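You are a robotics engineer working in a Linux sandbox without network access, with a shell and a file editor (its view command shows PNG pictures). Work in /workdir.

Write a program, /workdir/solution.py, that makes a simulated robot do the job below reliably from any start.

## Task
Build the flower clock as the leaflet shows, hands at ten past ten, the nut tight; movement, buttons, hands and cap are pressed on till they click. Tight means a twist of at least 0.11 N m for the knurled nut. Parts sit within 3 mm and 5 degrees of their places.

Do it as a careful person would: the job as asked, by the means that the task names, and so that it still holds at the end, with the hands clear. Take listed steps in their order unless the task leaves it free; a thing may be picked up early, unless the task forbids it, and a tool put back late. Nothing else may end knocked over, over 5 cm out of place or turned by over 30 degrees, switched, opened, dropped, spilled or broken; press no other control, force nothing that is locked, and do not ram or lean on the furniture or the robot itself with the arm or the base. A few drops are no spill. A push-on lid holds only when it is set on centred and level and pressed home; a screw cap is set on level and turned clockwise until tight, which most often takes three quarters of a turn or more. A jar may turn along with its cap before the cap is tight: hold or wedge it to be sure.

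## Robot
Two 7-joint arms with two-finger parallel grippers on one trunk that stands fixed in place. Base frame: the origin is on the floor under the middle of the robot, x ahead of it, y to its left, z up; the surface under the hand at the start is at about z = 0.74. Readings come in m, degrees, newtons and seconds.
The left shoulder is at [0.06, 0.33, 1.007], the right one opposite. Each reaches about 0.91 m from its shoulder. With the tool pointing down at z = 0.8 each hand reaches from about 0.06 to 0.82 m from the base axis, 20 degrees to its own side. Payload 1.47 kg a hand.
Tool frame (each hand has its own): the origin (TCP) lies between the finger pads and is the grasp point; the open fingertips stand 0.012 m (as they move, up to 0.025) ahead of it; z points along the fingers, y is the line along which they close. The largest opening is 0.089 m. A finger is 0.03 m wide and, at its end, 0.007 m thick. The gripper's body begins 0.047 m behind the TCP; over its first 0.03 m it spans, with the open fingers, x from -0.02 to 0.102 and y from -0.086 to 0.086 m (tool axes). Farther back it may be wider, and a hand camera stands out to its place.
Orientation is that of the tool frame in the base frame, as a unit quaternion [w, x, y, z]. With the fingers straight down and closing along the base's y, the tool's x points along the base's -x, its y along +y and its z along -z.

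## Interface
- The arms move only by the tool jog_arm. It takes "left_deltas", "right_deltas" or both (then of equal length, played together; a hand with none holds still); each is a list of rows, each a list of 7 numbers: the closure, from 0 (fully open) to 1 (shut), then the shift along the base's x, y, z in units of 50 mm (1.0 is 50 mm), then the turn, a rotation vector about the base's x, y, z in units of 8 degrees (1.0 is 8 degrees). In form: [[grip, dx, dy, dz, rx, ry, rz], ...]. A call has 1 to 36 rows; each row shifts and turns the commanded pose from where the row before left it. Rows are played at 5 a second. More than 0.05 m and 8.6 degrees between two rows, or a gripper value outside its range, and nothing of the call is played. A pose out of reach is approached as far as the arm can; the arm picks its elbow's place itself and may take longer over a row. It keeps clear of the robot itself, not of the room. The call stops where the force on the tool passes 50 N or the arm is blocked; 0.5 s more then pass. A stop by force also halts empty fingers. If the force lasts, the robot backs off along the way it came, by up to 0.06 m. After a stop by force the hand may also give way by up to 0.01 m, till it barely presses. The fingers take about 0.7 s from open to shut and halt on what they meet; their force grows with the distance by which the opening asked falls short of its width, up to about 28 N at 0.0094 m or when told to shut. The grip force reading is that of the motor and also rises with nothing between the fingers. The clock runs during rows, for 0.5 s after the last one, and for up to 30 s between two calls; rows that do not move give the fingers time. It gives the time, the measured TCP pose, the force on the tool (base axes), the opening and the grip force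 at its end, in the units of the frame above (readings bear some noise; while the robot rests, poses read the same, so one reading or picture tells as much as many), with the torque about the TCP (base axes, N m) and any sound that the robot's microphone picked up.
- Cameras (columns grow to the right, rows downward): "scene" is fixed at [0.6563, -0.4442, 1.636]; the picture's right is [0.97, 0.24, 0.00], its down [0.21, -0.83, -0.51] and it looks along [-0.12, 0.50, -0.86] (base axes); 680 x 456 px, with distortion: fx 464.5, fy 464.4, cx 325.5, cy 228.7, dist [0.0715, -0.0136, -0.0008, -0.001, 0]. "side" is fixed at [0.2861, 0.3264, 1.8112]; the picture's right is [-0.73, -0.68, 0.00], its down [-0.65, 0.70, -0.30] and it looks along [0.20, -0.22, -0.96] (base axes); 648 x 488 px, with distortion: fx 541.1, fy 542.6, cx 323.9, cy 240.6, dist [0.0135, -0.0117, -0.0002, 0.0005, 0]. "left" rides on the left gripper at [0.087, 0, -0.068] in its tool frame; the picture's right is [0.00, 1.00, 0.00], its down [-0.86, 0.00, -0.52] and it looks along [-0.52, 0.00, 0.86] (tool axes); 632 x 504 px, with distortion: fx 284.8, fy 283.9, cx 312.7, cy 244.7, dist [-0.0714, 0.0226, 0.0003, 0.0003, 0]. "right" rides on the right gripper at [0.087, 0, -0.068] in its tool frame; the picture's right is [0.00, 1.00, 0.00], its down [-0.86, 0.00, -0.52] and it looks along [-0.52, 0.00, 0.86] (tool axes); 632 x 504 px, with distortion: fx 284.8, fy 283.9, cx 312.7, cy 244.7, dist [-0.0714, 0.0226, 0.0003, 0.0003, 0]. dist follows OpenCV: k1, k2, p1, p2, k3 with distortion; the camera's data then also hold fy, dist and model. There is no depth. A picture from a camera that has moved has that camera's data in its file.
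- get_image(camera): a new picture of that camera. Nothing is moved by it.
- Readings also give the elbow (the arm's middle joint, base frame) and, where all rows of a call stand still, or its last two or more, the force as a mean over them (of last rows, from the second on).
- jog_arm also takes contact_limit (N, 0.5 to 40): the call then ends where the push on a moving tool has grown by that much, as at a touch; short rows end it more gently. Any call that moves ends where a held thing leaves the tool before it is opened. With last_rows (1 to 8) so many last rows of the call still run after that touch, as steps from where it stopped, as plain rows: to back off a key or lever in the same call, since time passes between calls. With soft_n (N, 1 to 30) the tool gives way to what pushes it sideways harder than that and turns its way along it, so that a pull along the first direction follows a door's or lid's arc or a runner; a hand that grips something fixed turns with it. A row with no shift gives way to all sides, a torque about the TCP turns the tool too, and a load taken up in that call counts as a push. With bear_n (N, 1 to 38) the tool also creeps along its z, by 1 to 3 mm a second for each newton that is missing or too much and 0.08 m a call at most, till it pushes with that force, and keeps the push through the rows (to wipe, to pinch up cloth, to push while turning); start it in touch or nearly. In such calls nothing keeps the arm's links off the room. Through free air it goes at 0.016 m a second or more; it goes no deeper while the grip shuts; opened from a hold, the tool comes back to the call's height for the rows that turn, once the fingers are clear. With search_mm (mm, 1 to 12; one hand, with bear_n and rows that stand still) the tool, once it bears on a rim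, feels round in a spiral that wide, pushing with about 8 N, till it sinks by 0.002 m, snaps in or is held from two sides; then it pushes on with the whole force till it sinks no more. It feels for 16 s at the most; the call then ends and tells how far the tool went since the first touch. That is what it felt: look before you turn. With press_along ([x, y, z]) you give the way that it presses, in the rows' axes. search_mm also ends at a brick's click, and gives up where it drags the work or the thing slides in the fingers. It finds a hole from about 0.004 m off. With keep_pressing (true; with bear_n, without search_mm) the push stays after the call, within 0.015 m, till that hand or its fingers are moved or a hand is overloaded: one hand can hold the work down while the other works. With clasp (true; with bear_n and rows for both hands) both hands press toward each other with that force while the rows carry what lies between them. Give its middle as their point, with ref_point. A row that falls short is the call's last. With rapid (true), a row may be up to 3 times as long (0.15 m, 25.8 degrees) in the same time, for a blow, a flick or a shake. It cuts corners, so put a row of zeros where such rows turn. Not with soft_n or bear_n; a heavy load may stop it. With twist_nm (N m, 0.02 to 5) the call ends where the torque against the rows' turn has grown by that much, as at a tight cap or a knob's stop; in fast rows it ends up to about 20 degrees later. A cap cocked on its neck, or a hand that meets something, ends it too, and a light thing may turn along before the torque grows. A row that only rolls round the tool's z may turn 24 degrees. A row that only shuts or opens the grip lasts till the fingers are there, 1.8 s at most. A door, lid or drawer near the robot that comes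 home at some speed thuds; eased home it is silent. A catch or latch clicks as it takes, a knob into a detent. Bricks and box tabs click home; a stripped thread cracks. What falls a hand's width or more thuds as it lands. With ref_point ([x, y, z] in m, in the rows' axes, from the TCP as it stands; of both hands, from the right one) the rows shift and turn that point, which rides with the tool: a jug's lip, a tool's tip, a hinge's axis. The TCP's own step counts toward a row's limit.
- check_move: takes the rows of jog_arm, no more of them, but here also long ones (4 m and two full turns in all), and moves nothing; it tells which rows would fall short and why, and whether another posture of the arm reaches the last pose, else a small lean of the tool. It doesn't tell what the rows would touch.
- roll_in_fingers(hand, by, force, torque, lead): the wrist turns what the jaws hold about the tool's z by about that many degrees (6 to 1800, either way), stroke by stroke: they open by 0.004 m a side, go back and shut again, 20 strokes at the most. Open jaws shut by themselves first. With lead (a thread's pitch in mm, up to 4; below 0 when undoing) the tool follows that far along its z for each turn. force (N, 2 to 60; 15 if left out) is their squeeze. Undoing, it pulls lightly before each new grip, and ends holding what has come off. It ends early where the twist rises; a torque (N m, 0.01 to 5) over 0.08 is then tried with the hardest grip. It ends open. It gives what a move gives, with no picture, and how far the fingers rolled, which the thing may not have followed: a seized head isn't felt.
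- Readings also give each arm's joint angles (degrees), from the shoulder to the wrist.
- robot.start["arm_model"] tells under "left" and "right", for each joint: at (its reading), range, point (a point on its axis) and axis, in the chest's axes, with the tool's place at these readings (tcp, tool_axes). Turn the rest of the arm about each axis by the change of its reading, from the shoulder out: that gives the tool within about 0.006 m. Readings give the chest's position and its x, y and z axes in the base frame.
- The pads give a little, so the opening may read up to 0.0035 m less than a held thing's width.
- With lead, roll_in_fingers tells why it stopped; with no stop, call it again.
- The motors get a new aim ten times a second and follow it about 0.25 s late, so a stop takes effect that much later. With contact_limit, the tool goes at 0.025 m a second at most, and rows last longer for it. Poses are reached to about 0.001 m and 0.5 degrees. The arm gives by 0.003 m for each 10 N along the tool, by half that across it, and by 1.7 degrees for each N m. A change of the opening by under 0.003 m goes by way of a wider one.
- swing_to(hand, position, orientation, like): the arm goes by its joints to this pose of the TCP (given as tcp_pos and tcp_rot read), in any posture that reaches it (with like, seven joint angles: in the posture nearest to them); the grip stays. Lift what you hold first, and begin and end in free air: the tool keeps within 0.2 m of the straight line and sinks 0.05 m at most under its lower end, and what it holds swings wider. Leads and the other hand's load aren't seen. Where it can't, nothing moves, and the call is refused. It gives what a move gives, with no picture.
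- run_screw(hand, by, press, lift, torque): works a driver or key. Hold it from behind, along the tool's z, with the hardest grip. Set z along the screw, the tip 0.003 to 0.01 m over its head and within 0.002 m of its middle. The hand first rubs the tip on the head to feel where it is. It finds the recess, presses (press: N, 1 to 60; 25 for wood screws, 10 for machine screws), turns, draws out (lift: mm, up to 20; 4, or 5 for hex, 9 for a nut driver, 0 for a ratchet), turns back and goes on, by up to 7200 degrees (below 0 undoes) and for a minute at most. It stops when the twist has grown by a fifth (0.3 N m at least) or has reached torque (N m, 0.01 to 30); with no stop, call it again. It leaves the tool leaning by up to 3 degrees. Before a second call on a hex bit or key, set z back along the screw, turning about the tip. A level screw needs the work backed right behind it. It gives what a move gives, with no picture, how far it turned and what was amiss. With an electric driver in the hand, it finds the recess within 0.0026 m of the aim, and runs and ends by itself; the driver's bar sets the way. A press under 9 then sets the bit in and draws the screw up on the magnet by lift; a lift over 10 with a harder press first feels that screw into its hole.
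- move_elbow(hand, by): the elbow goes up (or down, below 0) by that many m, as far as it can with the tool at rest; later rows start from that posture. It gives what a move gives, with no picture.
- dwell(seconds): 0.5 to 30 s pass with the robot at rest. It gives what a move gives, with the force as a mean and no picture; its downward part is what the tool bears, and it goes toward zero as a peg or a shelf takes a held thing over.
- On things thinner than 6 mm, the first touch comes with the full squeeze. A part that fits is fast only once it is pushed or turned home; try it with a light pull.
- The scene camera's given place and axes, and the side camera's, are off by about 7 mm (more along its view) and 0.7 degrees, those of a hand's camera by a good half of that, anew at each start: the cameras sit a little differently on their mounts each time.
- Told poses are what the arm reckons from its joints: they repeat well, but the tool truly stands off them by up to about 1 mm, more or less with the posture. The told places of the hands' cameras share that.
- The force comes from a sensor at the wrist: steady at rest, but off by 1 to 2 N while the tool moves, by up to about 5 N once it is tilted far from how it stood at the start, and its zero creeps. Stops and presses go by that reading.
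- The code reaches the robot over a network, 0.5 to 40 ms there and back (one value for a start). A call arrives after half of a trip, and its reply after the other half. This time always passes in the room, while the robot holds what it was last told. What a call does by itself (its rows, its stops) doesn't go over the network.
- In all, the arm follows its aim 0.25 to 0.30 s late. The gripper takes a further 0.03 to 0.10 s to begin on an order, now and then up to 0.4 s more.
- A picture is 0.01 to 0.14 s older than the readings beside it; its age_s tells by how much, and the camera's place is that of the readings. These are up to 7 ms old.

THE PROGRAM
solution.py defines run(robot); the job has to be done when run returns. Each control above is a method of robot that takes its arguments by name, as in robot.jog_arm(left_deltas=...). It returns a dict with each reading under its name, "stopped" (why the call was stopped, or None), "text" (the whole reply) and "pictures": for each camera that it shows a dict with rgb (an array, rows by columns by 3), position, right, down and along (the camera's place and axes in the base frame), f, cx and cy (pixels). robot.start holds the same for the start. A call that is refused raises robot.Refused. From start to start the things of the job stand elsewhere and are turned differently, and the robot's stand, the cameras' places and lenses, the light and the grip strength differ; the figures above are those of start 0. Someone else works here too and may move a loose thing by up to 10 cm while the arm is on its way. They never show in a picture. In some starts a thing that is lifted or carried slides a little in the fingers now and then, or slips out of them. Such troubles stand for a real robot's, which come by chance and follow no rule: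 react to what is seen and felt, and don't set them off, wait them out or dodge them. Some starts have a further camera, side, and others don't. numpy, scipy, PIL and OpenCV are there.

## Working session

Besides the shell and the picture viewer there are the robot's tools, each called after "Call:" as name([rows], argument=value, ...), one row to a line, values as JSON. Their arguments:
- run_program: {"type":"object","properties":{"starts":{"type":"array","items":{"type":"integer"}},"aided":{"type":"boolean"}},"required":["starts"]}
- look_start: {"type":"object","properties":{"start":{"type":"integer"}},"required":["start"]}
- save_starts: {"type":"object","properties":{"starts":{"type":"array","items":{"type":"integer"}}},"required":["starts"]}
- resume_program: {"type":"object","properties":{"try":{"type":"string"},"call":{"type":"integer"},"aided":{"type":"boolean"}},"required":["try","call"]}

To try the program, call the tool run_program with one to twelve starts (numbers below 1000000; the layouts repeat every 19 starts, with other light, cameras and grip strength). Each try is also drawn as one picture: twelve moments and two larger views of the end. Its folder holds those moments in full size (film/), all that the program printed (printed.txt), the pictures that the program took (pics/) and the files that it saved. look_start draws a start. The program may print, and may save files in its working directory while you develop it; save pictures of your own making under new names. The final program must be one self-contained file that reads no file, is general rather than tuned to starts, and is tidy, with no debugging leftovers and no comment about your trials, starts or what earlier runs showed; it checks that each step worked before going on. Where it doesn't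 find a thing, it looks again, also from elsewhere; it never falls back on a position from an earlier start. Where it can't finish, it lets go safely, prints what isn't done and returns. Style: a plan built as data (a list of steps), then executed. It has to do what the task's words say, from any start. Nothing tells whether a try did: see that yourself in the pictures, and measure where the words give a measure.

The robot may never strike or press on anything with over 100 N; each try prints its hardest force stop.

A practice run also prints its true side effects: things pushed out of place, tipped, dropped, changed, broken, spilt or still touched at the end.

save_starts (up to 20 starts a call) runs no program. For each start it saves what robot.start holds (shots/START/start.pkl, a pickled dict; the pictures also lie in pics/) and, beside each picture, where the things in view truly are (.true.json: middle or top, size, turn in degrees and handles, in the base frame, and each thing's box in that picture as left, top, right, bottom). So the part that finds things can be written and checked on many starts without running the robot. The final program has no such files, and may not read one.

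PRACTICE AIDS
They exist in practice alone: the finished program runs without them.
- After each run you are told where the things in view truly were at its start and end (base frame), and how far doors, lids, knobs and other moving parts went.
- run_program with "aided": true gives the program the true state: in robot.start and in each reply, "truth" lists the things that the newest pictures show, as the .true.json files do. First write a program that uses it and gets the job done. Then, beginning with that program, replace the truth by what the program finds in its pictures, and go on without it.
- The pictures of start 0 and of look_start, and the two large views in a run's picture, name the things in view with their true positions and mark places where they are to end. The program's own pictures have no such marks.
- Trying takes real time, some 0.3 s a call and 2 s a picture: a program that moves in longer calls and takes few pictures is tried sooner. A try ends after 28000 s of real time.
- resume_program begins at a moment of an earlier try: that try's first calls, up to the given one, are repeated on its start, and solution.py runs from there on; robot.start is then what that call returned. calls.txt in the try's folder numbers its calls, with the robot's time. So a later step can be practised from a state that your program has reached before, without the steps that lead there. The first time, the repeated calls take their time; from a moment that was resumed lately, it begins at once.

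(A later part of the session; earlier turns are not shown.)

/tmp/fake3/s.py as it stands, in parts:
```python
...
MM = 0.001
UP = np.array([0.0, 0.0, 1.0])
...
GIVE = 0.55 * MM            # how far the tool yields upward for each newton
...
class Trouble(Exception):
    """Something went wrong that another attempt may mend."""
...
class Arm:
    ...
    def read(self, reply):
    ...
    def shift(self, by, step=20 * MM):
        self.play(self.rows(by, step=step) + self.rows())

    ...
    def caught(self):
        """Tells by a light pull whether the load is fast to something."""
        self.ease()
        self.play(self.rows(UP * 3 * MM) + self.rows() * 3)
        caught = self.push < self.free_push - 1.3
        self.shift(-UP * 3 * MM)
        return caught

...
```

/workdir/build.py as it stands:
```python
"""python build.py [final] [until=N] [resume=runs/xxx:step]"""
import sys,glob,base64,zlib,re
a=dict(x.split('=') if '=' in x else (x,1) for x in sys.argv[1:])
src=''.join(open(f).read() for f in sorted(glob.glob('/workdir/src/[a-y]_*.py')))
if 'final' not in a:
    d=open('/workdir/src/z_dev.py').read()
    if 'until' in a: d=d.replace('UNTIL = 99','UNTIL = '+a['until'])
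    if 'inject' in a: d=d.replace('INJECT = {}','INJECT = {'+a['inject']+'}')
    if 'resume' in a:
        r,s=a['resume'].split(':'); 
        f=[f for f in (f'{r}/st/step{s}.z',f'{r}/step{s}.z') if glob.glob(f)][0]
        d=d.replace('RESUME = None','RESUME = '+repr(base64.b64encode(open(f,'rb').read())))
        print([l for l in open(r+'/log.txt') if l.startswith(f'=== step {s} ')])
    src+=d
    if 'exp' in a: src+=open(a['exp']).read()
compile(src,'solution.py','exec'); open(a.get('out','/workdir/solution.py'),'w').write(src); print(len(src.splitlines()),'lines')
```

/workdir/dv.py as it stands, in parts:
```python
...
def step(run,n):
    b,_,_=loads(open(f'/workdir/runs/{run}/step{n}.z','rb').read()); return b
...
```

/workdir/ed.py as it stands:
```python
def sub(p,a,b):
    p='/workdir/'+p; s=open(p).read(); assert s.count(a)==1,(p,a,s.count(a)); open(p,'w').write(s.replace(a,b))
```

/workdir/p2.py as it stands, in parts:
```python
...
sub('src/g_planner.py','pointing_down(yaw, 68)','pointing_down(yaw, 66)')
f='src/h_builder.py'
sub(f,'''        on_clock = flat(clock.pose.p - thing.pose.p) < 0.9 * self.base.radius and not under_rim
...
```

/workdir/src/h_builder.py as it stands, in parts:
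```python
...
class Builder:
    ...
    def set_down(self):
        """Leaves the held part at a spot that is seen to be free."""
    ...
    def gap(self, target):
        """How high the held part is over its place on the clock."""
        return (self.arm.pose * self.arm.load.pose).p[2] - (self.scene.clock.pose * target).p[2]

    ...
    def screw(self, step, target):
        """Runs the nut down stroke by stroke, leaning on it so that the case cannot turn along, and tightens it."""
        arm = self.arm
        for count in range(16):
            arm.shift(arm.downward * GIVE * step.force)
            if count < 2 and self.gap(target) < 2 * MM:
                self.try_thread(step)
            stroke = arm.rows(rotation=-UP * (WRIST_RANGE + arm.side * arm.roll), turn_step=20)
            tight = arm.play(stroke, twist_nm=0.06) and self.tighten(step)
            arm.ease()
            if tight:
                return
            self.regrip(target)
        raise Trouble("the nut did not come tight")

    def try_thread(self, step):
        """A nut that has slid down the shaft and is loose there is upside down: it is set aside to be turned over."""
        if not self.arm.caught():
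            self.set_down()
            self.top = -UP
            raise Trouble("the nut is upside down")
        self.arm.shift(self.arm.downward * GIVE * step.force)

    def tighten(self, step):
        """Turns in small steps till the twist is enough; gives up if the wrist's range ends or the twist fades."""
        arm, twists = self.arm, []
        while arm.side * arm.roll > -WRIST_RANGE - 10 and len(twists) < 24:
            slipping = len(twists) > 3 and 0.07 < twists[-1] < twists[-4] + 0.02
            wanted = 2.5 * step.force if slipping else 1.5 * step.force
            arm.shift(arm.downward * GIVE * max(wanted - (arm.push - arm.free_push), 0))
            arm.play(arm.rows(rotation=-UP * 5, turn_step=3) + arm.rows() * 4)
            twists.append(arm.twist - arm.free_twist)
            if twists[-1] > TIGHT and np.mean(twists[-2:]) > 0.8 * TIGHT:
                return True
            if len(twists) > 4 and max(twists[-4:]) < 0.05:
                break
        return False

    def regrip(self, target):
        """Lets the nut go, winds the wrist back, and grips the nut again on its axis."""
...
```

```bash
cd /workdir; cat src/f_arm.py; grep -n -i "screw\|thread" /tmp/fake3/log.txt | head -20 | cut -c1-200; cat fake.py
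```

```text
# ---------------------------------------------------------------- the arms

ROW_SHIFT, ROW_TURN = 50 * MM, 8.0
WRIST_BEHIND_TCP, WRIST_OFFSET = 0.247, 0.076
GIVE = 0.55 * MM            # how far the tool yields upward for each newton
OUTWARD_DRIFT = 0.22        # pressed down, it would slide away from the shoulder by this share of the way
UPPER_ARM, FOREARM = 0.294, 0.348
LONGEST_REACH = UPPER_ARM + FOREARM
SWINGING_HEIGHT = 0.91      # of the TCP


class Trouble(Exception):
    """Something went wrong that another attempt may mend."""


@dataclass
class Load:
    """A part in the fingers; its pose is in the tool's frame."""
    kind: Kind
    grip: Grip
    pose: Pose

    def __post_init__(self):
        self.as_taken = self.pose


def tool_yaw(tool):
    return azimuth(tool.R[:, 1]) - 90


class Arm:
    """One arm with its gripper and camera. Its pose is kept in the frame in which its camera is told."""

    def __init__(self, robot, hand):
        self.robot, self.hand = robot, hand
        self.side = 1 if hand == "left" else -1
        self.shoulder = np.array([0.06, 0.33 * self.side, 1.007])
        self.home = np.array([0.34, 0.47 * self.side, 1.0])
        self.bias, self.correction = np.zeros(3), None
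        self.opening, self.load, self.sounds, self.popped = OPEN, None, [], False
        self.free_push = self.free_twist = 0.0
        self.read(robot.start)

    def read(self, reply):
        w, x, y, z = reply[self.hand + "_tcp_rot"]
        self.pose = Pose(self.bias + reply[self.hand + "_tcp_pos"], Rotation.from_quat([x, y, z, w]).as_matrix())
        self.width = max(reply[self.hand + "_gripper_width"], 0.0)
        self.squeeze = reply[self.hand + "_grasp_force"]
        self.push = reply[self.hand + "_wrist_force"][2]
        self.twist = reply[self.hand + "_ft_torque"][2]
        self.roll = reply[self.hand + "_joint angles"][6]
        self.elbow = reply[self.hand + "_elbow"] - self.shoulder
        self.stopped = reply.get("stopped")
        self.sounds += re.findall("snap|pop", str(reply.get("heard")))
        self.popped |= "pop" in self.sounds

    def look(self):
        view = HandView(self.robot.get_image(camera=self.hand)["pictures"][self.hand], self.width, self.correction)
        self.bias += 0.4 * (view.tool.p - self.pose.p)
        self.pose = view.tool
        return view

    def holds(self):
        lost = "left the tool" in str(self.stopped)
        return abs(self.width - self.load.grip.width) < 3 * MM and self.squeeze > 0.8 and not lost

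    @property
    def clicked(self):
        return self.sounds[-1:] == ["snap"]

    def rows(self, shift=(0, 0, 0), rotation=(0, 0, 0), step=40 * MM, turn_step=8.4):
        count = int(np.ceil(max(np.linalg.norm(shift) / step, np.linalg.norm(rotation) / turn_step, 1)))
        row = np.r_[1 - self.opening / OPEN, np.array(shift) / ROW_SHIFT / count, np.array(rotation) / ROW_TURN / count]
        return [row.tolist()] * count

    def rows_between(self, start, goal, step=40 * MM):
        return self.rows(goal.p - start.p, turn_of(goal.R @ start.R.T), step)

    def play(self, rows, **limits):
        """Plays rows; tells whether one of the limits ended them."""
        for first in range(0, len(rows), 36):
            self.read(self.robot.jog_arm(**{self.hand + "_deltas": rows[first:first + 36]}, **limits))
            if self.load and not self.holds():
                self.load = None
                raise Trouble("the part slipped out of the fingers")
            if self.stopped and not limits:
                raise Trouble(self.stopped)
            if self.stopped:
                return True
        return False

    def rest(self, count=3):
        self.play(self.rows() * count)

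    def move(self, goal, step=20 * MM):
        self.play(self.rows_between(self.pose, goal, step) + self.rows())

    def shift(self, by, step=20 * MM):
        self.play(self.rows(by, step=step) + self.rows())

    def feel(self, by, limit=2.0, step=2 * MM, aside=None):
        """Moves, after a small step aside, till the tool meets something; tells whether it did."""
        rows = [] if aside is None else self.rows(aside, step=step)
        return self.play(rows + self.rows(by, step=step) + self.rows(), contact_limit=limit)

    def weave(self, radius, limit, petals=4, sink=0.0):
        """Goes to and fro in a rosette, sinking at each petal; ends where the tool is held back."""
        rosette = [heading(90 * k) * radius * np.sin(np.pi * k) - UP * sink * np.ceil(k)
                   for k in np.arange(8 * petals + 1) / 8]
        self.play([self.rows(step)[0] for step in np.diff(rosette, axis=0)], contact_limit=limit)

    def wiggle(self, radius, force):
        """Rubs across what is below, so that the load finds its hole."""
        self.shift(self.downward * GIVE * force)
        self.weave(radius, force + 2)

    def caught(self):
        """Tells by a light pull whether the load is fast to something."""
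        self.ease()
        self.play(self.rows(UP * 3 * MM) + self.rows() * 3)
        caught = self.push < self.free_push - 1.3
        self.shift(-UP * 3 * MM)
        return caught

    def open_to(self, opening):
        self.opening, self.load = min(opening, OPEN), None
        self.play(self.rows())

    def close_on(self, load):
        self.opening = load.grip.width - 4.5 * MM if load.grip.gentle else 0.0
        self.free_twist = self.twist
        self.play(self.rows())
        self.load = load
        if not self.holds():
            self.load = None
            raise Trouble("the fingers did not close on the part")

    def grip_higher(self, by):
        """Takes a new grip on a load that stands on something."""
        load = self.load
        self.open_to(load.grip.width + 6 * MM)
        self.shift(UP * by)
        self.close_on(replace(load, pose=load.pose.shifted(UP * by)))

    @property
    def downward(self):
        """The way to move for a push straight down."""
        return -UP - OUTWARD_DRIFT * heading(azimuth(self.pose.p - self.shoulder))

    def ease(self):
        """Backs off till the tool hardly presses."""
        for _ in range(3):
            if self.push - self.free_push < 1.2:
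                break
            self.shift(-self.downward * 0.9 * GIVE * (self.push - self.free_push))

    def wrist(self, tool):
        return tool.p - WRIST_BEHIND_TCP * tool.R[:, 2] - self.shoulder

    def stretch(self, tool):
        """The distance from the shoulder to the end of the forearm, which lies beside the tool's axis."""
        x, y, z = self.wrist(tool) @ tool.R
        return np.hypot(np.hypot(x, y) - WRIST_OFFSET, z)

    def roll_at(self, tool):
        """The last joint's angle at a pose, with the elbow straight up."""
        return wrap(180 + self.side * (tool_yaw(tool) - azimuth(self.wrist(tool))))

    def upright_at(self, point, roll):
        """The tool pointing straight down at a point, with the last joint at roll."""
        return Pose(point, pointing_down(azimuth(point - self.shoulder) + self.side * (roll - 180)))

    def spin_to(self, goal):
        """The turn about the vertical that leads to a goal within the last joint's range."""
        roll = self.roll + wrap(self.roll_at(self.pose) - self.roll)
        sweep = wrap(azimuth(self.wrist(goal)) - azimuth(self.wrist(self.pose)))
        return self.side * (self.roll_at(goal) - roll) + sweep

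    def strain(self, tool):
        """A cost for being near either end of the arm's reach or of the last joint's range, or across the body."""
        reach, radius = self.stretch(tool), flat(self.wrist(tool))
        roll, across = abs(self.roll_at(tool)), -self.side * tool.p[1]
        if reach > LONGEST_REACH or radius < 0.2 or roll > 152 or across > 0.27:
            return np.inf
        return (max(reach - 0.6, 0) / 0.008 + max(0.25 - radius, 0) / 0.008 + max(roll - 115, 0) / 5
                + max(across - 0.12, 0) / 0.02)

    def straightness(self, tool):
        """A cost for leaning the tool into line with the forearm, where the wrist's joints would spin round."""
        wrist, reach = self.wrist(tool), self.stretch(tool)
        sag = np.arccos(np.clip((FOREARM ** 2 + reach ** 2 - UPPER_ARM ** 2) / (2 * FOREARM * reach), -1, 1))
        dip = np.degrees(sag - np.arctan2(wrist[2], flat(wrist) - WRIST_OFFSET)) + 13
        _, across, above = tool.R[:, 2] @ turn(UP * azimuth(wrist)) @ turn((0, dip, 0))
        return 30 * max(0.45 - np.hypot(across, min(above, 0)), 0)

    @property
    def askew(self):
        """Whether the elbow has drifted far to one side, or the wrist has spun round."""
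        drift = abs(self.elbow @ heading(azimuth(self.wrist(self.pose)) + 90))
        return drift > 0.06 or abs(wrap(self.roll - self.roll_at(self.pose))) > 75

    def within_reach(self, tool):
        """A pose, drawn toward the shoulder if it is too far from it."""
        excess = self.stretch(tool) - LONGEST_REACH - 3 * MM
        return tool.shifted(-heading(azimuth(self.wrist(tool))) * 1.05 * max(excess, 0))

    def travel(self, way_out, way_in):
        """Goes through two lists of poses, between which the tool turns; tells whether it arrived."""
        spin = self.spin_to(way_in[-1])
        start, end = way_out[-1], way_in[0]
        rest = turn_of(turn(-UP * spin) @ end.R @ start.R.T)
        between = [Pose(start.p + share * (end.p - start.p), turn(UP * spin * share) @ turn(rest * share) @ start.R)
                   for share in np.linspace(0, 1, int(abs(spin) / 100) + 2)[1:-1]]
        path, rows = [self.pose, *way_out, *between, *way_in], []
        for a, b in zip(path, path[1:]):
            if np.linalg.norm(b.p - a.p) > 0.1 * MM or not np.allclose(a.R, b.R):
                lifting = b is way_out[0]
                rows += self.rows_between(a, b, 20 * MM if lifting else 40 * MM) + self.rows() * lifting
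        self.play(rows + self.rows())
        self.free_push, miss = self.push, way_in[-1].inverse() * self.pose
        return np.linalg.norm(miss.p) < 6 * MM and np.linalg.norm(turn_of(miss.R)) < 4

    def swing(self, goal):
        """Goes by its joints to a pose, arriving with the elbow straight up; tells whether there was a way."""
        x, y, z, w = Rotation.from_matrix(goal.R).as_quat().tolist()
        like = [-self.side * azimuth(self.wrist(goal)), 10, 0, 100, 0, 70, float(self.roll_at(goal))]
        try:
            reply = self.robot.swing_to(hand=self.hand, position=goal.p.tolist(), orientation=[w, x, y, z], like=like)
        except self.robot.Refused:
            return False
        self.read(reply)
        return True
203:110 183s l screw.shift 2r d(-0.9 0.4 -4.4) a0  -> (643.0 69.1 816.2) F[0, 0, 8.4] Tz0 w24.2 g25 q0,114  
205:111 186s l screw 14r d(0.0 0.0 0.0) a264 {'twist_nm': 0.06} -> (643.0 69.1 816.1) F[0, 0, 8.2] Tz0.01 w24.2 g25 q0,-150  
206:112 187s l screw.ease.shift 2r d(0.8 -0.4 4.1) a0  -> (643.0 69.1 816.1) F[0, 0, 0.9] Tz0.01 w24.2 g25 q0,-150  
207:113 188s l screw.regrip.open_to 1r d(0.0 0.0 0.0) a0  -> (642.9 69.1 815.6) F[0, 0, 0.0] Tz0.0 w34.7 g0.2 q0,-150  
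208:114 191s l screw.regrip 16r d(0.0 0.0 0.0) a300  -> (642.9 69.1 815.6) F[0, 0, 0.0] Tz0.0 w34.7 g0.2 q0,150  
209:115 l screw.regrip.look get_image #30
211:116 192s l screw.regrip.move 2r d(-0.2 0.5 -5.0) a0  -> (642.7 69.6 810.7) F[0, 0, 0.0] Tz0.0 w34.7 g0.2 q0,150  
212:117 193s l screw.regrip.close_on 1r d(0.0 0.0 0.0) a0  -> (642.7 69.6 810.7) F[0, 0, 0.0] Tz0.0 w24.2 g25 q0,150  
213:118 194s l screw.shift 2r d(-0.9 0.4 -4.4) a0  -> (641.9 70.0 810.7) F[0, 0, 8.0] Tz0.0 w24.2 g25 q0,150  
215:119 195s l try_thread.caught.ease.shift 2r d(0.8 -0.4 4.0) a0  -> (641.9 70.0 810.7) F[0, 0, 0.8] Tz0.0 w24.2 g25 q0,150  
216:120 196s l screw.try_thread.caught 4r d(0.0 0.0 3.0) a0  -> (642.7 69.7 813.2) F[0, 0, 0.0] Tz0.0 w24.2 g25 q0,150  
217:121 197s l screw.try_thread.caught.shift 2r d(0.0 0.0 -3.0) a0  -> (642.7 69.7 810.7) F[0, 0, 0.8] Tz0.0 w24.2 g25 q0,150  
218:122 199s l try_thread.set_down.go.travel 10r d(-103.7 -100.4 35.1) a46  -> (539.0 -30.7 845.3) F[0, 0, 0.0] Tz0.01 w24.2 g25 q0,117  
219:123 l screw.try_thread.set_down.look get_image #31
220:124 201s l screw.try_thread.set_down.move 4r d(0.0 -0.0 -47.6) a0  -> (539.0 -30.7 797.8) F[0, 0, 0.0] Tz0.0 w24.2 g25 q0,117  
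221:125 203s l screw.try_thread.set_down.feel 10r d(0.0 0.0 -26.0) a0 {'contact_limit': 2.0} -> (539.0 -30.7 773.9) F[0, 0, 0.4] Tz0.0 w24.2 g25 q0,117 contact 
222:126 204s l try_thread.set_down.release.open_to 1r d(0.0 0.0 0.0) a0  -> (539.0 -30.7 773.7) F[0, 0, 0.0] Tz0.0 w31.7 g0.2 q0,117  
487:354 569s l screw.shift 2r d(-0.9 0.4 -4.4) a0  -> (643.2 69.0 806.7) F[0, 0, 8.2] Tz0.0 w24.2 g25 q0,114  
489:355 570s l try_thread.caught.ease.shift 2r d(0.8 -0.4 4.1) a0  -> (643.2 69.0 806.7) F[0, 0, 0.9] Tz0.0 w24.2 g25 q0,114  
490:356 571s l screw.try_thread.caught 4r d(0.0 0.0 3.0) a0  -> (643.1 69.0 809.2) F[0, 0, 0.0] Tz0.0 w24.2 g25 q0,114  
"""crude offline stand-in for the robot, to exercise the program's logic: python fake.py start [slip=p] [shove=p] [until=n]"""
import sys,os,glob,json,pickle,subprocess
A=dict(x.split('=') for x in sys.argv[2:]); S=int(sys.argv[1]); out=f'/tmp/fake{S}'; subprocess.run(f'rm -rf {out}; mkdir -p {out}; python /workdir/build.py out={out}/s.py until={A.get("until",99)} >/dev/null',shell=True); os.chdir(out)
exec(compile(open('s.py').read(),out+'/s.py','exec'))
rng=np.random.default_rng(S+int(A.get('seed',0)))
def truth(s):
    T={}
    for f in glob.glob(f'/workdir/shots/{s}/pics/*.true.json'):
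        for t in json.load(open(f))['things']: T[(t['name'],tuple(t['centre']))]=t
    return list(T.values())
def rgb(n):
    c=COLOURS[n.split()[0]]; h=(c[0]+c[1])/2%360; s=(c[2]+min(c[3],.8))/2; v=(c[4]+min(c[5],1.1))/2
    return cv2.cvtColor(np.float32([[[h,s,v]]]),cv2.COLOR_HSV2RGB)[0,0]*255
class Refused(Exception): pass
class Fake:
    Refused=Refused
    def __init__(s):
        st=pickle.load(open(f'/workdir/shots/{S}/start.pkl','rb')); s.cam=st['pictures']; s.t=0
        T=truth(S); d=np.array([t for t in T if 'dial' in t['name']][0]['centre']); c=np.r_[d[:2]-[.01,.3],.749]
        s.board=Pose(c+[.01,0,0]); s.leaflet=Pose(s.board((.21,0,-.009))); s.case=Thing(CASE,Pose(c)); K={k.name:k for k in _ALLK}
        s.things=[s.case,Thing(DIAL,Pose.level(s.board(DIAL_STAND.p),35)),Thing(HOUR_HAND,Pose.level(c+[.07,-.275,.008],-90)),Thing(MINUTE_HAND,Pose.level(c+[.121,-.275,.008],-90))]
        for t in T:
            n=t['name'].replace('flower ','').replace('clock ','').replace('knurled ','')
            if n not in K or n in('dial','case','hour hand','minute hand'): continue
            k=K[n]; p=np.array(t['centre'])
            if k is MOVEMENT: s.things.append(Thing(k,Pose.level((*(p-heading(t['yaw']+90)*.006)[:2],t['foot_top_z'][0]),t['yaw']+90))); continue
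            R=turn(UP*t['yaw'])@turn((0,t.get('tilt',0),0))
            if 20<t.get('tilt',0)<60:
                q=s.board.inverse()(p); o=azimuth((np.sign(q[0]),0) if abs(q[0])-.16>abs(q[1])-.42 else (0,np.sign(q[1]))); R=turn(UP*o)@turn((0,t['tilt'],0))
            if t.get('tilt',0)==0: p[2]=t['foot_top_z'][0]+k.height/2
            s.things.append(Thing(k,Pose(p-R[:,2]*k.height/2,R)))
        for k,n,p in [(b,3,None) for b in BUTTONS]+[(CAP,1,None),(NUT,1,0)]:
            while sum(t.kind is k for t in s.things)<n:
                q=s.board(np.r_[rng.uniform(-.13,.1),rng.uniform(-.38,-.1),0])
                if all(flat(t.pose.p-q)>t.kind.radius+.04 for t in s.things): s.things.append(Thing(k,Pose(q))); print('added',k.name)
        s.fixed=stamp(np.full(GRID.shape[:2],.74,np.float32),map(s.board,[MAT]+FIXTURES)); s.fast=set(); s.thread=4.5*MM; s.a={}
        for h in('left','right'):
            w,x,y,z=st[h+'_tcp_rot']; P=Pose(st[h+'_tcp_pos'],Rotation.from_quat([x,y,z,w]).as_matrix())
            s.a[h]=dict(cmd=P,pose=P,w=OPEN,g=0,held=None,q=st[h+'_joint angles'][6],F=0,T=0,side=1 if h=='left' else -1)
        s.start=s.reply()
    def reply(s,stopped=None,heard=None):
        r=dict(time=s.t,stopped=stopped)
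        if heard: r['heard']=heard
        for h,a in s.a.items():
            x,y,z,w=Rotation.from_matrix(a['pose'].R).as_quat()
            r.update({h+'_tcp_pos':list(a['pose'].p+[.001,-.0007,0]),h+'_tcp_rot':[w,x,y,z],h+'_gripper_width':a['w'],h+'_grasp_force':a['g'],h+'_wrist_force':[0,0,round(float(a['F']),1)],h+'_ft_torque':[0,0,round(a['T'],2)],h+'_joint angles':[0]*6+[a['q']],h+'_elbow':[.06,.33*a['side'],1.3]})
        return r
    def seat(s,t):
        for st in _plan():
            if st.kind is t.kind:
                P=s.case.pose*Pose(UP*(0 if st.kind in(MOVEMENT,RUBBER_WASHER,DIAL) else .032))*st.seat
                if flat(P.p-t.pose.p)<.012: return st,P
        return None,None
    def ground(s,t,pts):
        H=stamp(s.fixed,[x for o in s.things if o is not t and o.kind.radius>.02 and flat(o.pose.p-pts[0])<.2 for x in o.body if np.ptp(x[:,0])>.01]); return (H[cells(pts)]-pts[:,2]).max()
    def pen(s,a,P):
        tips=P(box((-12,12),(a['w']*500+1,-a['w']*500-1),(tip_reach(a['w'])*1000,)))
        pen=s.ground(a['held'] and a['held'][0],tips)-.002*(a['w']>.05) if tips[:,2].min()<.785 else -1
        if a['held']:
            t,rel=a['held']; t.pose=P*rel; st,Q=s.seat(t)
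            if st:
                z=Q.p[2]+(st.entry if flat(Q.p-t.pose.p)>.001 and t.pose.p[2]>Q.p[2]+st.entry-.004 and not a.get('in') else s.thread if t.kind is NUT else 0)
                a['in']=t.pose.p[2]<Q.p[2]+st.entry-.0005 and (z<Q.p[2]+st.entry or t.kind is NUT and flat(Q.p-t.pose.p)<.001 or a.get('in')); pen=max(pen,z-t.pose.p[2])
            elif t.pose.p[2]<.8: pen=max(pen,s.ground(t,np.vstack(t.body)))
        return pen
    def drop(s,a):
        t=a['held'][0]; a['held']=None; a['in']=False; st,Q=s.seat(t)
        if st and flat(Q.p-t.pose.p)<.003: t.pose=Pose.level(Q.p+UP*(s.thread if t.kind is NUT else 0),t.pose.yaw); return
        if t.pose.tilt<50: t.pose=t.pose.levelled()
        elif t.pose.tilt<130: t.pose=Pose(t.pose.p,turn(UP*azimuth(t.pose.R[:,2]))@turn((0,90,0)))
        t.pose=t.pose.shifted(UP*s.ground(t,np.vstack(t.body)))
    def jog_arm(s,left_deltas=None,right_deltas=None,contact_limit=None,twist_nm=None,**k):
        h='left' if left_deltas else 'right'; a=s.a[h]; rows=np.array(left_deltas or right_deltas); F0,T0=a['F'],a['T']; heard=[]; sh=np.array([.06,.33*a['side'],1.007])
        assert len(rows)<=36 and 0<=rows[:,0].min() and rows[:,0].max()<=1
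        for r in rows:
            assert np.linalg.norm(r[1:4])<=1.0001 and np.linalg.norm(r[4:])*8<=(24 if not r[1:6].any() or np.linalg.norm(r[4:6])<.01 else 8.6),r
            w=(1-r[0])*OPEN; s.t+=max(.2,np.linalg.norm(r[1:4])*2*bool(contact_limit))
            if a['held'] and w>a['w']+.001: s.drop(a)
            if not a['held']:
                w0=a['w']; a['w'],a['g']=w,.2
                for t in s.things:
                    for g in(t.kind.grip,t.kind.carry):
                        if g and w<g.width<w0 and not a['held'] and any(np.all(abs(q)<(.014,(w0-g.width)/2,.03)) and q[2]<tip_reach(g.width)+.003 for q in (a['pose'].inverse()(t.pose(p)) for p,_ in g.sites)):
                            rel=a['pose'].inverse()*t.pose
                            if t.kind is not DIAL and t not in s.fast: rel.p[1]=0
                            a['held']=(t,rel); a['w'],a['g']=g.width-.0005,5 if g.gentle else 25
            elif rng.random()<float(A.get('slip',0)) and a['pose'].p[2]>.83: print('  FAKE slip',a['held'][0].kind.name); s.drop(a); a['w'],a['g']=w,.2
            n=int(max(1,np.linalg.norm(r[1:4])*50/(.7 if contact_limit else 50),abs(r[6])*8/3*bool(twist_nm)))
            for _ in range(n):
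                old=a['cmd']; a['cmd']=P=old.nudged(np.r_[r[1:4]*.05,r[4:]*8]/n); wr=lambda P:P.p-.247*P.R[:,2]-sh
                dy=wrap(tool_yaw(P)-tool_yaw(old)); a['q']+=a['side']*(dy-wrap(azimuth(wr(P))-azimuth(wr(old))))
                if abs(a['q'])>175: print('  FAKE q7',a['q'],where())
                if np.linalg.norm(wr(P))>.73: print('  FAKE reach',round(np.linalg.norm(wr(P)),3),mm(P.p),where())
                t=a['held'] and a['held'][0]
                if t and t.kind is NUT and a['F']>0 and a.get('in'): s.thread+=dy/360*.00075
                a['T']=max(.01,-s.thread/.00075*8*.2) if t and t.kind is NUT and dy<0 else a['T']*(dy==0 and bool(t))
                pen=max(s.pen(a,P),0); was=a['F']; a['F']=pen/GIVE
                a['pose']=Pose((*a['pose'].p[:2],P.p[2]+pen),P.R) if pen and was else P.shifted(UP*pen)
                if t:
                    t.pose=a['pose']*a['held'][1]; st,Q=s.seat(t)
                    if st and a.get('in') and a['F']>4.5 and t not in s.fast and st.force and t.kind is not NUT: s.fast.add(t); heard.append('snap')
                why='contact' if contact_limit and a['F']-F0>contact_limit else 'twist' if twist_nm and a['T']-T0>twist_nm else 'force' if a['F']>50 else None
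                if why:
                    if why!='twist': a['cmd']=a['pose'].shifted(-UP*.0002); a['F']=.4
                    s.t+=.5; return s.reply(why,heard)
        s.t+=.5; return s.reply(None,heard)
    def swing_to(s,hand,position,orientation,like):
        w,x,y,z=orientation; a=s.a[hand]; a['cmd']=a['pose']=P=Pose(position,Rotation.from_quat([x,y,z,w]).as_matrix()); a['q']=like[6]; s.t+=3; return s.reply()
    def get_image(s,camera):
        a=s.a[camera]; C=a['pose']*CAMERA_MOUNT; pic=dict(s.cam[camera],position=C.p,right=C.R[:,0],down=C.R[:,1],along=C.R[:,2]); v=View(pic); im=np.zeros_like(v.rgb); im[:]=(150,140,150)
        if rng.random()<float(A.get('shove',0)):
            t=rng.choice([t for t in s.things if t.kind.radius<.02 and not s.seat(t)[0] and not any(b['held'] and b['held'][0] is t for b in s.a.values())] or [None])
            q=s.board(np.r_[rng.uniform(-.13,.1),rng.uniform(-.38,-.1),0])
            if t and all(flat(o.pose.p-q)>o.kind.radius+.04 for o in s.things): t.pose=Pose(q); print('  FAKE shove',t.kind.name)
        def fill(x,c):
            if ((x-C.p)@C.R[:,2]).min()<.01: x=x[(x-C.p)@C.R[:,2]>.01]
            if len(x)>2: cv2.fillConvexPoly(im,cv2.convexHull(np.round(v.project(x)*16).astype(np.int32)),tuple(map(float,c)),cv2.LINE_AA,4)
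        def big(x,c,n=12):
            lo,hi=x.min(0),x.max(0); X=np.linspace(lo,hi,n+1)
            for i in range(n):
                for j in range(n): fill(s.board(box(X[i:i+2,0]*1000+[-.3,.3],X[j:j+2,1]*1000+[-.3,.3],(lo[2]*1000,hi[2]*1000))),c)
        big(box((210,375),(-215,215),(-9,)),(240,240,240),5); big(MAT,MAT_RGB); big(RAIL,(130,150,190),4)
        for x in FIXTURES[1:]: fill(s.board(x),(140,140,140))
        def draw(t):
            k=t.kind; base=rgb(k.paint[0][1])
            for i,x in enumerate(k.shape[::-1]):
                hole=np.ptp(x[:,2])==0 and np.ptp(x[:,0])<.0095 and k is not DIAL and len(x)>10
                if hole and t.pose.R[:,2]@(C.p-t.pose.p)<0: continue
                c=base*(.4 if hole else [.85,1.15,1.0][i%3]) if k is not DIAL else base if i==0 else rgb('red') if x is DIAL_PRINT[0] else base*.6
                if k is CASE and any(x is y for y in HANGER): c=rgb('brass')*(.5 if x is HANGER[0] else 1)
                if k is MOVEMENT: c=rgb('red') if x is HOUSING[0] else (170,170,170) if any(x is y for y in SHAFT) else np.full(3,[50,50,80][i%3])
                fill(t.pose(x),c)
            if k in BUTTONS and t.pose.R[:,2]@(C.p-t.middle)>0: fill(t.pose(k.paint[1][0]*(1.4,1.4,1)),rgb(k.paint[1][1]))
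        held=a['held'] and a['held'][0]
        for t in sorted(s.things,key=lambda t:t.pose.p[2]):
            if t is not held: draw(t)
        for i,x in enumerate(both_sides(FINGER,a['w'])[::-1]): fill(a['pose'](x),np.full(3,[20,60,100][i%3]))
        if held: draw(held)
        pic['rgb']=np.clip(im+rng.normal(0,1,im.shape),0,255).astype(np.uint8); s.n=getattr(s,'n',0)+1; cv2.imwrite(f'{s.n:03d}.jpg',pic['rgb'][...,::-1])
        return dict(pictures={camera:pic})
F=Fake(); print("true board",F.board.p); run(F); print('fast',len(F.fast),'thread',round(F.thread*1000,2))
```

```bash
cd /workdir; ls runs | tail -26 | tr '\n' ' '; X='seen_at|see_clock' W=150 ./L 032_start32 'screw' 6 0 | head -70; cat x/x4.py
```

```text
030_start52 030_start53 031_start54 031_start55 031_start56 031_start57 031_start58 031_start59 031_start60 031_start61 031_start62 031_start63 031_start64 031_start68 032_start10 032_start12 032_start13 032_start14 032_start15 032_start27 032_start28 032_start31 032_start32 032_start33 032_start8 032_start9  gap: 32.7 off (0.8 -0.5 32.7)
130 242s r _br.bring.feel 8r d(-0.8 0.5 -25.7) cl2.0 -> (591.0 20.4 818.5) F[0.0,-0.1,-0.3] w23.1 g28.3 q26,-104 
 see_load: True d(0.1 -0.0 -0.6) t0.3 y0.0 world (590.4 20.5 792.3) y44.9 t1.1
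 gap: 8.1 off (-0.9 0.3 8.1)
132 244s r settles.feel 7r d(0.9 -0.3 -8.6) cl2.0 -> (592.2 20.8 815.5) F[-0.6,-0.2,0.1] w23.1 g28.0 q26,-104 STOP5 
 gap: 5.3 off (0.3 0.6 5.3)
133 245s r screw.shift 2r d(-0.8 -0.5 -4.4) -> (591.7 20.1 811.2) F[0.2,-0.3,-0.2] w23.1 g27.4 q25,-104 

# ---- experiment: real flips and wedged parts
_call = Tap.__getattr__
_T0 = time.time()
def _ga(s, name):
    if time.time() - _T0 > 1350: raise KeyboardInterrupt
    return _call(s, name)
Tap.__getattr__ = _ga
def _flip(b, step):
    global shows_hole
    keep, shows_hole = shows_hole, lambda *a: False
    try:
        b.top, b.searches, b.set_downs = -UP, 0, 0
        b.take(step); b.set_down()
    except Trouble as e: print('flip:', e); b.let_go()
    shows_hole = keep; log('   FLIPPED', step.name)
def _wedge(b, step, rng):
    b.top, b.searches, b.set_downs = None, 0, 0
    b.take(step); arm = b.arm; hour = rng.uniform(1, 2.6)
    yaws = [-30 * hour + s * 118 for s in rng.permutation([1, -1])] if step.kind is not CAP else range(0, 360, 30)
    tools = [b.scene.clock.pose * Pose.level(on_dial(hour, 51 * MM, 13.5 * MM), y) * arm.load.pose.inverse() for y in yaws]
    tool = cheapest([(arm.strain(t), t) for t in tools], 'x')[1]
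    b.go(tool); arm.feel(tool.p - arm.pose.p, step=4 * MM); b.release(); b.go(arm.pose); log('   WEDGED', step.name)
    b.note_small_things(b.find_clock())
_screw = Builder.regrip
def _exp(robot):
    plan = _plan(); b = Builder(robot, plan); b.survey()
    rng = np.random.default_rng(int(abs(b.scene.board.p[:2]).sum() * 1e7)); mode = rng.integers(3); print('mode', mode)
    def do(*steps):
        for i in steps:
            r = b.carry_out(plan[i])
            if not r or i in (4, 17, 18, 19): print('step', i, r)
    try:
        do(0, 1, 2)
        if mode == 0:
            do(3); _flip(b, plan[4])
            def regrip(s, target):
                _screw(s, target)
                if s.arm.caught(): print('nut caught on thread'); raise KeyboardInterrupt
            Builder.regrip = regrip
            do(4)
        elif mode == 1:
            do(6, 7, 8)
            try: _wedge(b, plan[17], rng)
            except Trouble as e: print('wedge:', e); b.let_go()
            do(17, 18)
            try: _wedge(b, plan[19], rng)
            except Trouble as e: print('wedge:', e); b.let_go()
            do(19)
        else:
            for i in (17, 18):
                try:
                    b.top, b.searches, b.set_downs = None, 0, 0
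                    b.take(plan[i]); b.set_down(); b.topple(plan[i].kind); log('   FLIPPED')
                except Trouble as e: print('topple:', e); b.let_go()
                do(i)
            _flip(b, plan[19]); do(19)
        b.withdraw()
    except KeyboardInterrupt: print('cut')
_run = _exp
```

```bash
cd /workdir; for r in runs/031_*; do echo $r; grep -E "lower.settles.feel|screw.shift|screw [0-9]" $r/log.txt | grep -B1 -A3 -m1 "screw.shift" | cut -c1-150; done | head -80
```

```text
runs/031_start54
134 268s r lower.settles.feel 7r d(0.0 0.1 -8.2) a0 {'contact_limit': 2.0} -> (642.4 -29.0 814.3) F[0.0, 0.0, -0.2] Tz-0.01 w23.2 g27.9 q47,-88 stoppe
135 269s r screw.shift 2r d(-0.9 -0.4 -4.4) a0  -> (642.3 -29.0 814.3) F[0.3, -0.6, 4.8] Tz0.0 w23.2 g27.8 q47,-88  
136 272s r screw 12r d(0.0 0.0 0.0) a238 {'twist_nm': 0.06} -> (642.8 -29.8 813.2) F[-1.9, -1.9, 4.3] Tz0.02 w23.2 g27.6 q6,132  
144 281s r screw.shift 2r d(-0.9 -0.4 -4.4) a0  -> (641.1 -28.7 811.2) F[-0.9, -0.2, 5.1] Tz-0.02 w24.3 g27.8 q53,-130  
145 285s r screw 14r d(0.0 0.0 0.0) a280 {'twist_nm': 0.06} -> (641.4 -29.7 809.2) F[-1.8, -1.2, 4.1] Tz0.01 w23.2 g28.1 q7,130  
runs/031_start55
115 222s l lower.settles.feel 6r d(-0.0 -0.4 -7.5) a0 {'contact_limit': 2.0} -> (644.0 68.5 814.5) F[0.2, 0.3, 0.1] Tz0.0 w24.8 g24.1 q4,116 stopped i
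116 223s l screw.shift 2r d(-0.9 0.4 -4.4) a0  -> (643.9 68.5 814.4) F[0.0, 0.5, 5.0] Tz-0.01 w24.8 g23.5 q4,116  
117 229s l screw 14r d(0.0 0.0 0.0) a266 {'twist_nm': 0.06} -> (644.5 69.1 813.2) F[0.0, 1.2, 4.8] Tz0.02 w24.8 g23.8 q50,-129  
125 240s l screw.shift 2r d(-0.9 0.4 -4.4) a0  -> (644.6 67.6 810.6) F[-0.5, 0.5, 4.7] Tz0.01 w24.8 g24.0 q0,128  
126 243s l screw 14r d(0.0 0.0 0.0) a278 {'twist_nm': 0.06} -> (644.9 67.9 809.5) F[-0.4, 1.3, 3.7] Tz0.03 w24.4 g24.0 q49,-128  
runs/031_start56
115 230s l lower.settles.feel 6r d(1.1 -0.1 -7.4) a0 {'contact_limit': 2.0} -> (593.3 19.9 815.9) F[0.0, 0.2, -0.1] Tz0.01 w24.0 g24.1 q-26,93 stopped
116 231s l screw.shift 2r d(-0.8 0.5 -4.4) a0  -> (593.2 19.9 815.9) F[-1.2, 1.3, 5.6] Tz0.02 w24.0 g23.8 q-26,93  
117 234s l screw 13r d(0.0 0.0 0.0) a243 {'twist_nm': 0.06} -> (592.9 20.2 814.7) F[-1.5, 1.8, 5.5] Tz0.02 w23.1 g24.0 q21,-127  
124 243s l screw.shift 2r d(-0.8 0.5 -4.4) a0  -> (592.7 19.8 811.4) F[-0.7, 0.2, 6.9] Tz0.0 w23.1 g23.6 q-31,125  
125 244s l screw 14r d(0.0 0.0 0.0) a275 {'twist_nm': 0.06} -> (592.4 19.8 811.2) F[0.7, 0.4, 0.6] Tz0.02 w23.1 g24.1 q-20,75 stopped in row 5 (left h
runs/031_start57
116 226s l lower.settles.feel 6r d(-0.2 -0.2 -7.3) a0 {'contact_limit': 2.0} -> (544.0 117.5 814.5) F[-0.1, -0.3, 0.0] Tz0.01 w24.8 g27.6 q8,117 stopp
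117 227s l screw.shift 2r d(-0.9 0.4 -4.4) a0  -> (543.9 117.4 814.4) F[-0.7, 1.1, 6.1] Tz0.01 w24.8 g28.2 q8,117  
118 228s l screw 14r d(0.0 0.0 0.0) a267 {'twist_nm': 0.06} -> (543.7 117.5 814.4) F[0.2, -0.4, -0.8] Tz0.03 w24.8 g27.8 q10,96 stopped in row 3 (left
137 250s l screw.shift 2r d(-0.9 0.4 -4.4) a0  -> (543.8 117.5 811.4) F[-0.8, 1.7, 5.9] Tz0.0 w24.5 g28.2 q0,145  
138 253s l screw 15r d(0.0 0.0 0.0) a295 {'twist_nm': 0.06} -> (542.8 117.6 810.1) F[0.0, 0.3, -0.2] Tz0.03 w23.2 g28.1 q21,34 stopped in row 8 (left 
runs/031_start58
109 213s l lower.settles.feel 7r d(0.1 -0.5 -8.0) a0 {'contact_limit': 2.0} -> (592.3 21.4 814.9) F[-0.2, -0.1, 0.5] Tz0.02 w24.8 g27.7 q13,111 stoppe
110 214s l screw.shift 2r d(-0.8 0.5 -4.4) a0  -> (592.4 21.3 814.8) F[-3.2, 2.1, 6.3] Tz0.02 w24.8 g27.9 q13,111  
111 219s l screw 14r d(0.0 0.0 0.0) a261 {'twist_nm': 0.06} -> (592.4 21.0 814.5) F[-2.7, 0.8, 6.2] Tz0.02 w24.8 g28.1 q57,-128  
119 228s l screw.shift 2r d(-0.8 0.5 -4.4) a0  -> (592.4 21.3 810.0) F[-2.2, 0.3, 6.9] Tz0.03 w24.8 g28.5 q8,127  
120 231s l screw 14r d(0.0 0.0 0.0) a277 {'twist_nm': 0.06} -> (592.2 20.9 809.5) F[-1.2, 0.2, 5.7] Tz0.03 w24.5 g28.3 q57,-127  
runs/031_start59
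106 211s l lower.settles.feel 7r d(0.1 0.2 -8.1) a0 {'contact_limit': 2.0} -> (495.7 122.6 814.5) F[-0.3, 0.1, -0.3] Tz0.0 w24.8 g28.0 q14,119 stopped
107 212s l screw.shift 2r d(-0.9 0.4 -4.4) a0  -> (495.7 122.5 814.5) F[-1.7, 1.8, 7.5] Tz-0.01 w24.8 g28.0 q14,120  
108 216s l screw 14r d(0.0 0.0 0.0) a270 {'twist_nm': 0.06} -> (495.2 122.1 813.2) F[-3.0, 1.5, 7.8] Tz0.01 w24.8 g27.3 q59,-129  
115 225s l screw.shift 2r d(-0.9 0.4 -4.4) a0  -> (496.4 122.8 811.1) F[-1.1, 0.4, 6.5] Tz0.0 w24.8 g27.9 q12,129  
116 229s l screw 14r d(0.0 0.0 0.0) a279 {'twist_nm': 0.06} -> (495.9 122.5 810.0) F[-1.8, -0.3, 6.1] Tz0.01 w24.5 g28.1 q60,-128  
runs/031_start60
115 223s l lower.settles.feel 6r d(-0.5 -0.6 -7.2) a0 {'contact_limit': 2.0} -> (642.1 68.7 815.1) F[0.2, 0.5, 0.2] Tz0.0 w24.8 g27.9 q4,116 stopped i
116 224s l screw.shift 2r d(-0.9 0.4 -4.4) a0  -> (642.1 68.7 815.1) F[-2.1, 0.8, 6.0] Tz0.02 w24.8 g28.4 q4,116  
117 228s l screw 14r d(0.0 0.0 0.0) a266 {'twist_nm': 0.06} -> (642.8 69.2 814.0) F[0.3, 1.0, 4.1] Tz0.02 w24.8 g27.4 q50,-128  
125 238s l screw.shift 2r d(-0.9 0.4 -4.4) a0  -> (642.2 69.0 811.0) F[-1.4, 0.5, 6.5] Tz0.02 w24.8 g28.1 q0,127  
126 241s l screw 14r d(0.0 0.0 0.0) a277 {'twist_nm': 0.06} -> (642.3 69.1 809.9) F[-1.1, 1.6, 5.7] Tz0.02 w24.3 g27.9 q50,-127  
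runs/031_start61
186 359s l lower.settles.feel 8r d(0.3 -0.3 -11.6) a0 {'contact_limit': 2.0} -> (595.2 70.7 814.5) F[0.2, -0.2, 0.2] Tz0.0 w23.2 g28.1 q-10,111 stoppe
187 360s l screw.shift 2r d(-0.9 0.4 -4.4) a0  -> (595.2 70.7 814.5) F[-0.7, 0.3, 5.7] Tz-0.01 w23.2 g27.9 q-10,111  
188 364s l screw 14r d(0.0 0.0 0.0) a261 {'twist_nm': 0.06} -> (594.7 70.4 814.0) F[-0.6, 0.6, 5.5] Tz0.01 w23.2 g28.0 q38,-127  
196 374s l screw.shift 2r d(-0.9 0.4 -4.4) a0  -> (595.6 70.1 810.4) F[-1.5, 0.3, 5.3] Tz-0.02 w23.9 g27.9 q-14,126  
197 377s l screw 14r d(0.0 0.0 0.0) a276 {'twist_nm': 0.06} -> (595.9 70.7 809.5) F[0.3, -0.2, 4.5] Tz0.0 w23.2 g28.1 q39,-125  
runs/031_start62
186 364s l lower.settles.feel 5r d(0.0 0.0 -7.7) a0 {'contact_limit': 2.0} -> (595.0 120.8 815.1) F[0.0, 0.4, -3.1] Tz0.02 w23.2 g28.3 q-28,98 stopped
187 365s l screw.shift 2r d(-0.9 0.4 -4.4) a0  -> (595.9 120.8 815.1) F[-0.6, 0.4, 3.2] Tz0.0 w23.2 g28.2 q-28,98  
188 369s l screw 13r d(0.0 0.0 0.0) a248 {'twist_nm': 0.06} -> (595.0 120.3 814.5) F[0.6, -0.7, 3.3] Tz0.02 w23.2 g28.0 q18,-129  
195 378s l screw.shift 2r d(-0.9 0.4 -4.4) a0  -> (595.6 121.3 810.5) F[-1.5, -0.2, 6.0] Tz0.01 w23.2 g27.9 q-34,126  
196 381s l screw 14r d(0.0 0.0 0.0) a276 {'twist_nm': 0.06} -> (595.9 121.3 809.7) F[0.6, 0.5, 4.0] Tz0.02 w23.2 g28.2 q19,-125  
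runs/031_start63
119 234s l lower.settles.feel 6r d(-0.1 -0.4 -7.8) a0 {'contact_limit': 2.0} -> (593.6 69.8 815.0) F[-0.4, 0.0, -0.2] Tz-0.01 w24.4 g28.4 q-6,112 stop
120 235s l screw.shift 2r d(-0.9 0.4 -4.4) a0  -> (593.6 69.7 815.0) F[-1.8, 1.3, 5.6] Tz0.02 w24.1 g27.2 q-6,113  
121 238s l screw 14r d(0.0 0.0 0.0) a263 {'twist_nm': 0.06} -> (593.3 69.5 813.8) F[0.5, -1.3, 3.6] Tz0.02 w23.1 g28.6 q42,-127  
129 247s l screw.shift 2r d(-0.9 0.4 -4.4) a0  -> (594.2 69.5 810.8) F[-1.3, 0.8, 5.6] Tz-0.01 w23.1 g28.0 q-10,126  
130 252s l screw 14r d(0.0 0.0 0.0) a276 {'twist_nm': 0.06} -> (594.4 69.4 810.2) F[-1.3, 0.1, 5.6] Tz0.01 w23.1 g28.0 q42,-125  
runs/031_start64
120 240s l lower.settles.feel 7r d(-0.4 -1.0 -8.2) a0 {'contact_limit': 2.0} -> (592.4 19.1 814.1) F[-0.3, 0.0, -0.1] Tz0.0 w24.9 g27.8 q-10,115 stopp
121 241s l screw.shift 2r d(-0.8 0.5 -4.4) a0  -> (592.4 19.1 814.1) F[-2.0, 0.5, 5.5] Tz0.01 w24.9 g28.0 q-10,115  
122 244s l screw 14r d(0.0 0.0 0.0) a265 {'twist_nm': 0.06} -> (592.4 19.3 813.3) F[-1.5, 0.4, 4.4] Tz0.03 w24.9 g27.6 q39,-127  
130 254s l screw.shift 2r d(-0.8 0.5 -4.4) a0  -> (592.6 19.2 810.3) F[-0.5, -0.2, 5.4] Tz0.0 w24.9 g28.1 q-14,126  
131 259s l screw 14r d(0.0 0.0 0.0) a275 {'twist_nm': 0.06} -> (592.5 19.1 809.7) F[-0.3, 0.7, 4.5] Tz0.01 w24.9 g27.9 q39,-125  
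runs/031_start68
126 252s l lower.settles.feel 6r d(0.4 -0.4 -7.0) a0 {'contact_limit': 2.0} -> (644.5 69.6 814.9) F[-0.3, 0.1, 0.5] Tz-0.01 w24.8 g27.6 q-26,102 stopp
127 253s l screw.shift 2r d(-0.9 0.4 -4.4) a0  -> (644.4 69.7 814.9) F[-1.8, 0.3, 5.6] Tz0.01 w24.8 g27.1 q-26,102  
128 258s l screw 13r d(0.0 0.0 0.0) a252 {'twist_nm': 0.06} -> (644.0 69.6 813.9) F[-0.4, 0.2, 3.6] Tz0.01 w24.8 g28.0 q22,-127  
136 268s l screw.shift 2r d(-0.9 0.4 -4.4) a0  -> (645.2 69.2 810.7) F[-2.6, 0.8, 7.6] Tz0.01 w24.8 g27.7 q-30,126  
137 271s l screw 14r d(0.0 0.0 0.0) a276 {'twist_nm': 0.06} -> (646.3 69.9 809.9) F[0.7, 1.3, 4.9] Tz0.02 w24.8 g27.9 q23,-126  
```

```bash
cd /workdir; cat > p3.py <<'E'
from ed import sub
p='src/h_builder.py'
sub(p,'''            arm.shift(arm.downward * GIVE * step.force)
            if count < 2 and self.gap(target) < 2 * MM:
                self.try_thread(step)
''','''            arm.shift(arm.downward * GIVE * step.force)
''')
sub(p,'''            if tight:
                return
            self.regrip(target)
''','''            if tight:
                return
            if count == 0 and self.gap(target) < 2 * MM and not arm.caught():
                self.set_down()
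                self.top = -UP
                raise Trouble("the nut is upside down: it slides down the shaft and takes no thread")
            self.regrip(target)
''')
s=open(p).read(); a=s.index('    def try_thread'); b=s.index('    def tighten'); open(p,'w').write(s[:a]+s[b:])
E
PYTHONPATH=. python p3.py; time python fake.py 3 | tail -5; python build.py exp=x/x4.py
```

```text
purple button at 4: the fingers did not close on the part
purple button at 8: the purple button could not be taken
The clock is built.
sim 777s real 73s cpu 74s calls 532 pics 126 0:38 1:42 2:20 3:36 4:123 5:24 6:25 7:31 8:25 9:72 10:40 11:24 12:24 13:71 14:27 15:27 16:17 17:30 18:28 19:15
fast 16 thread -0.08
2289 lines
real	1m13.480s
user	1m13.408s
sys	0m0.536s
```

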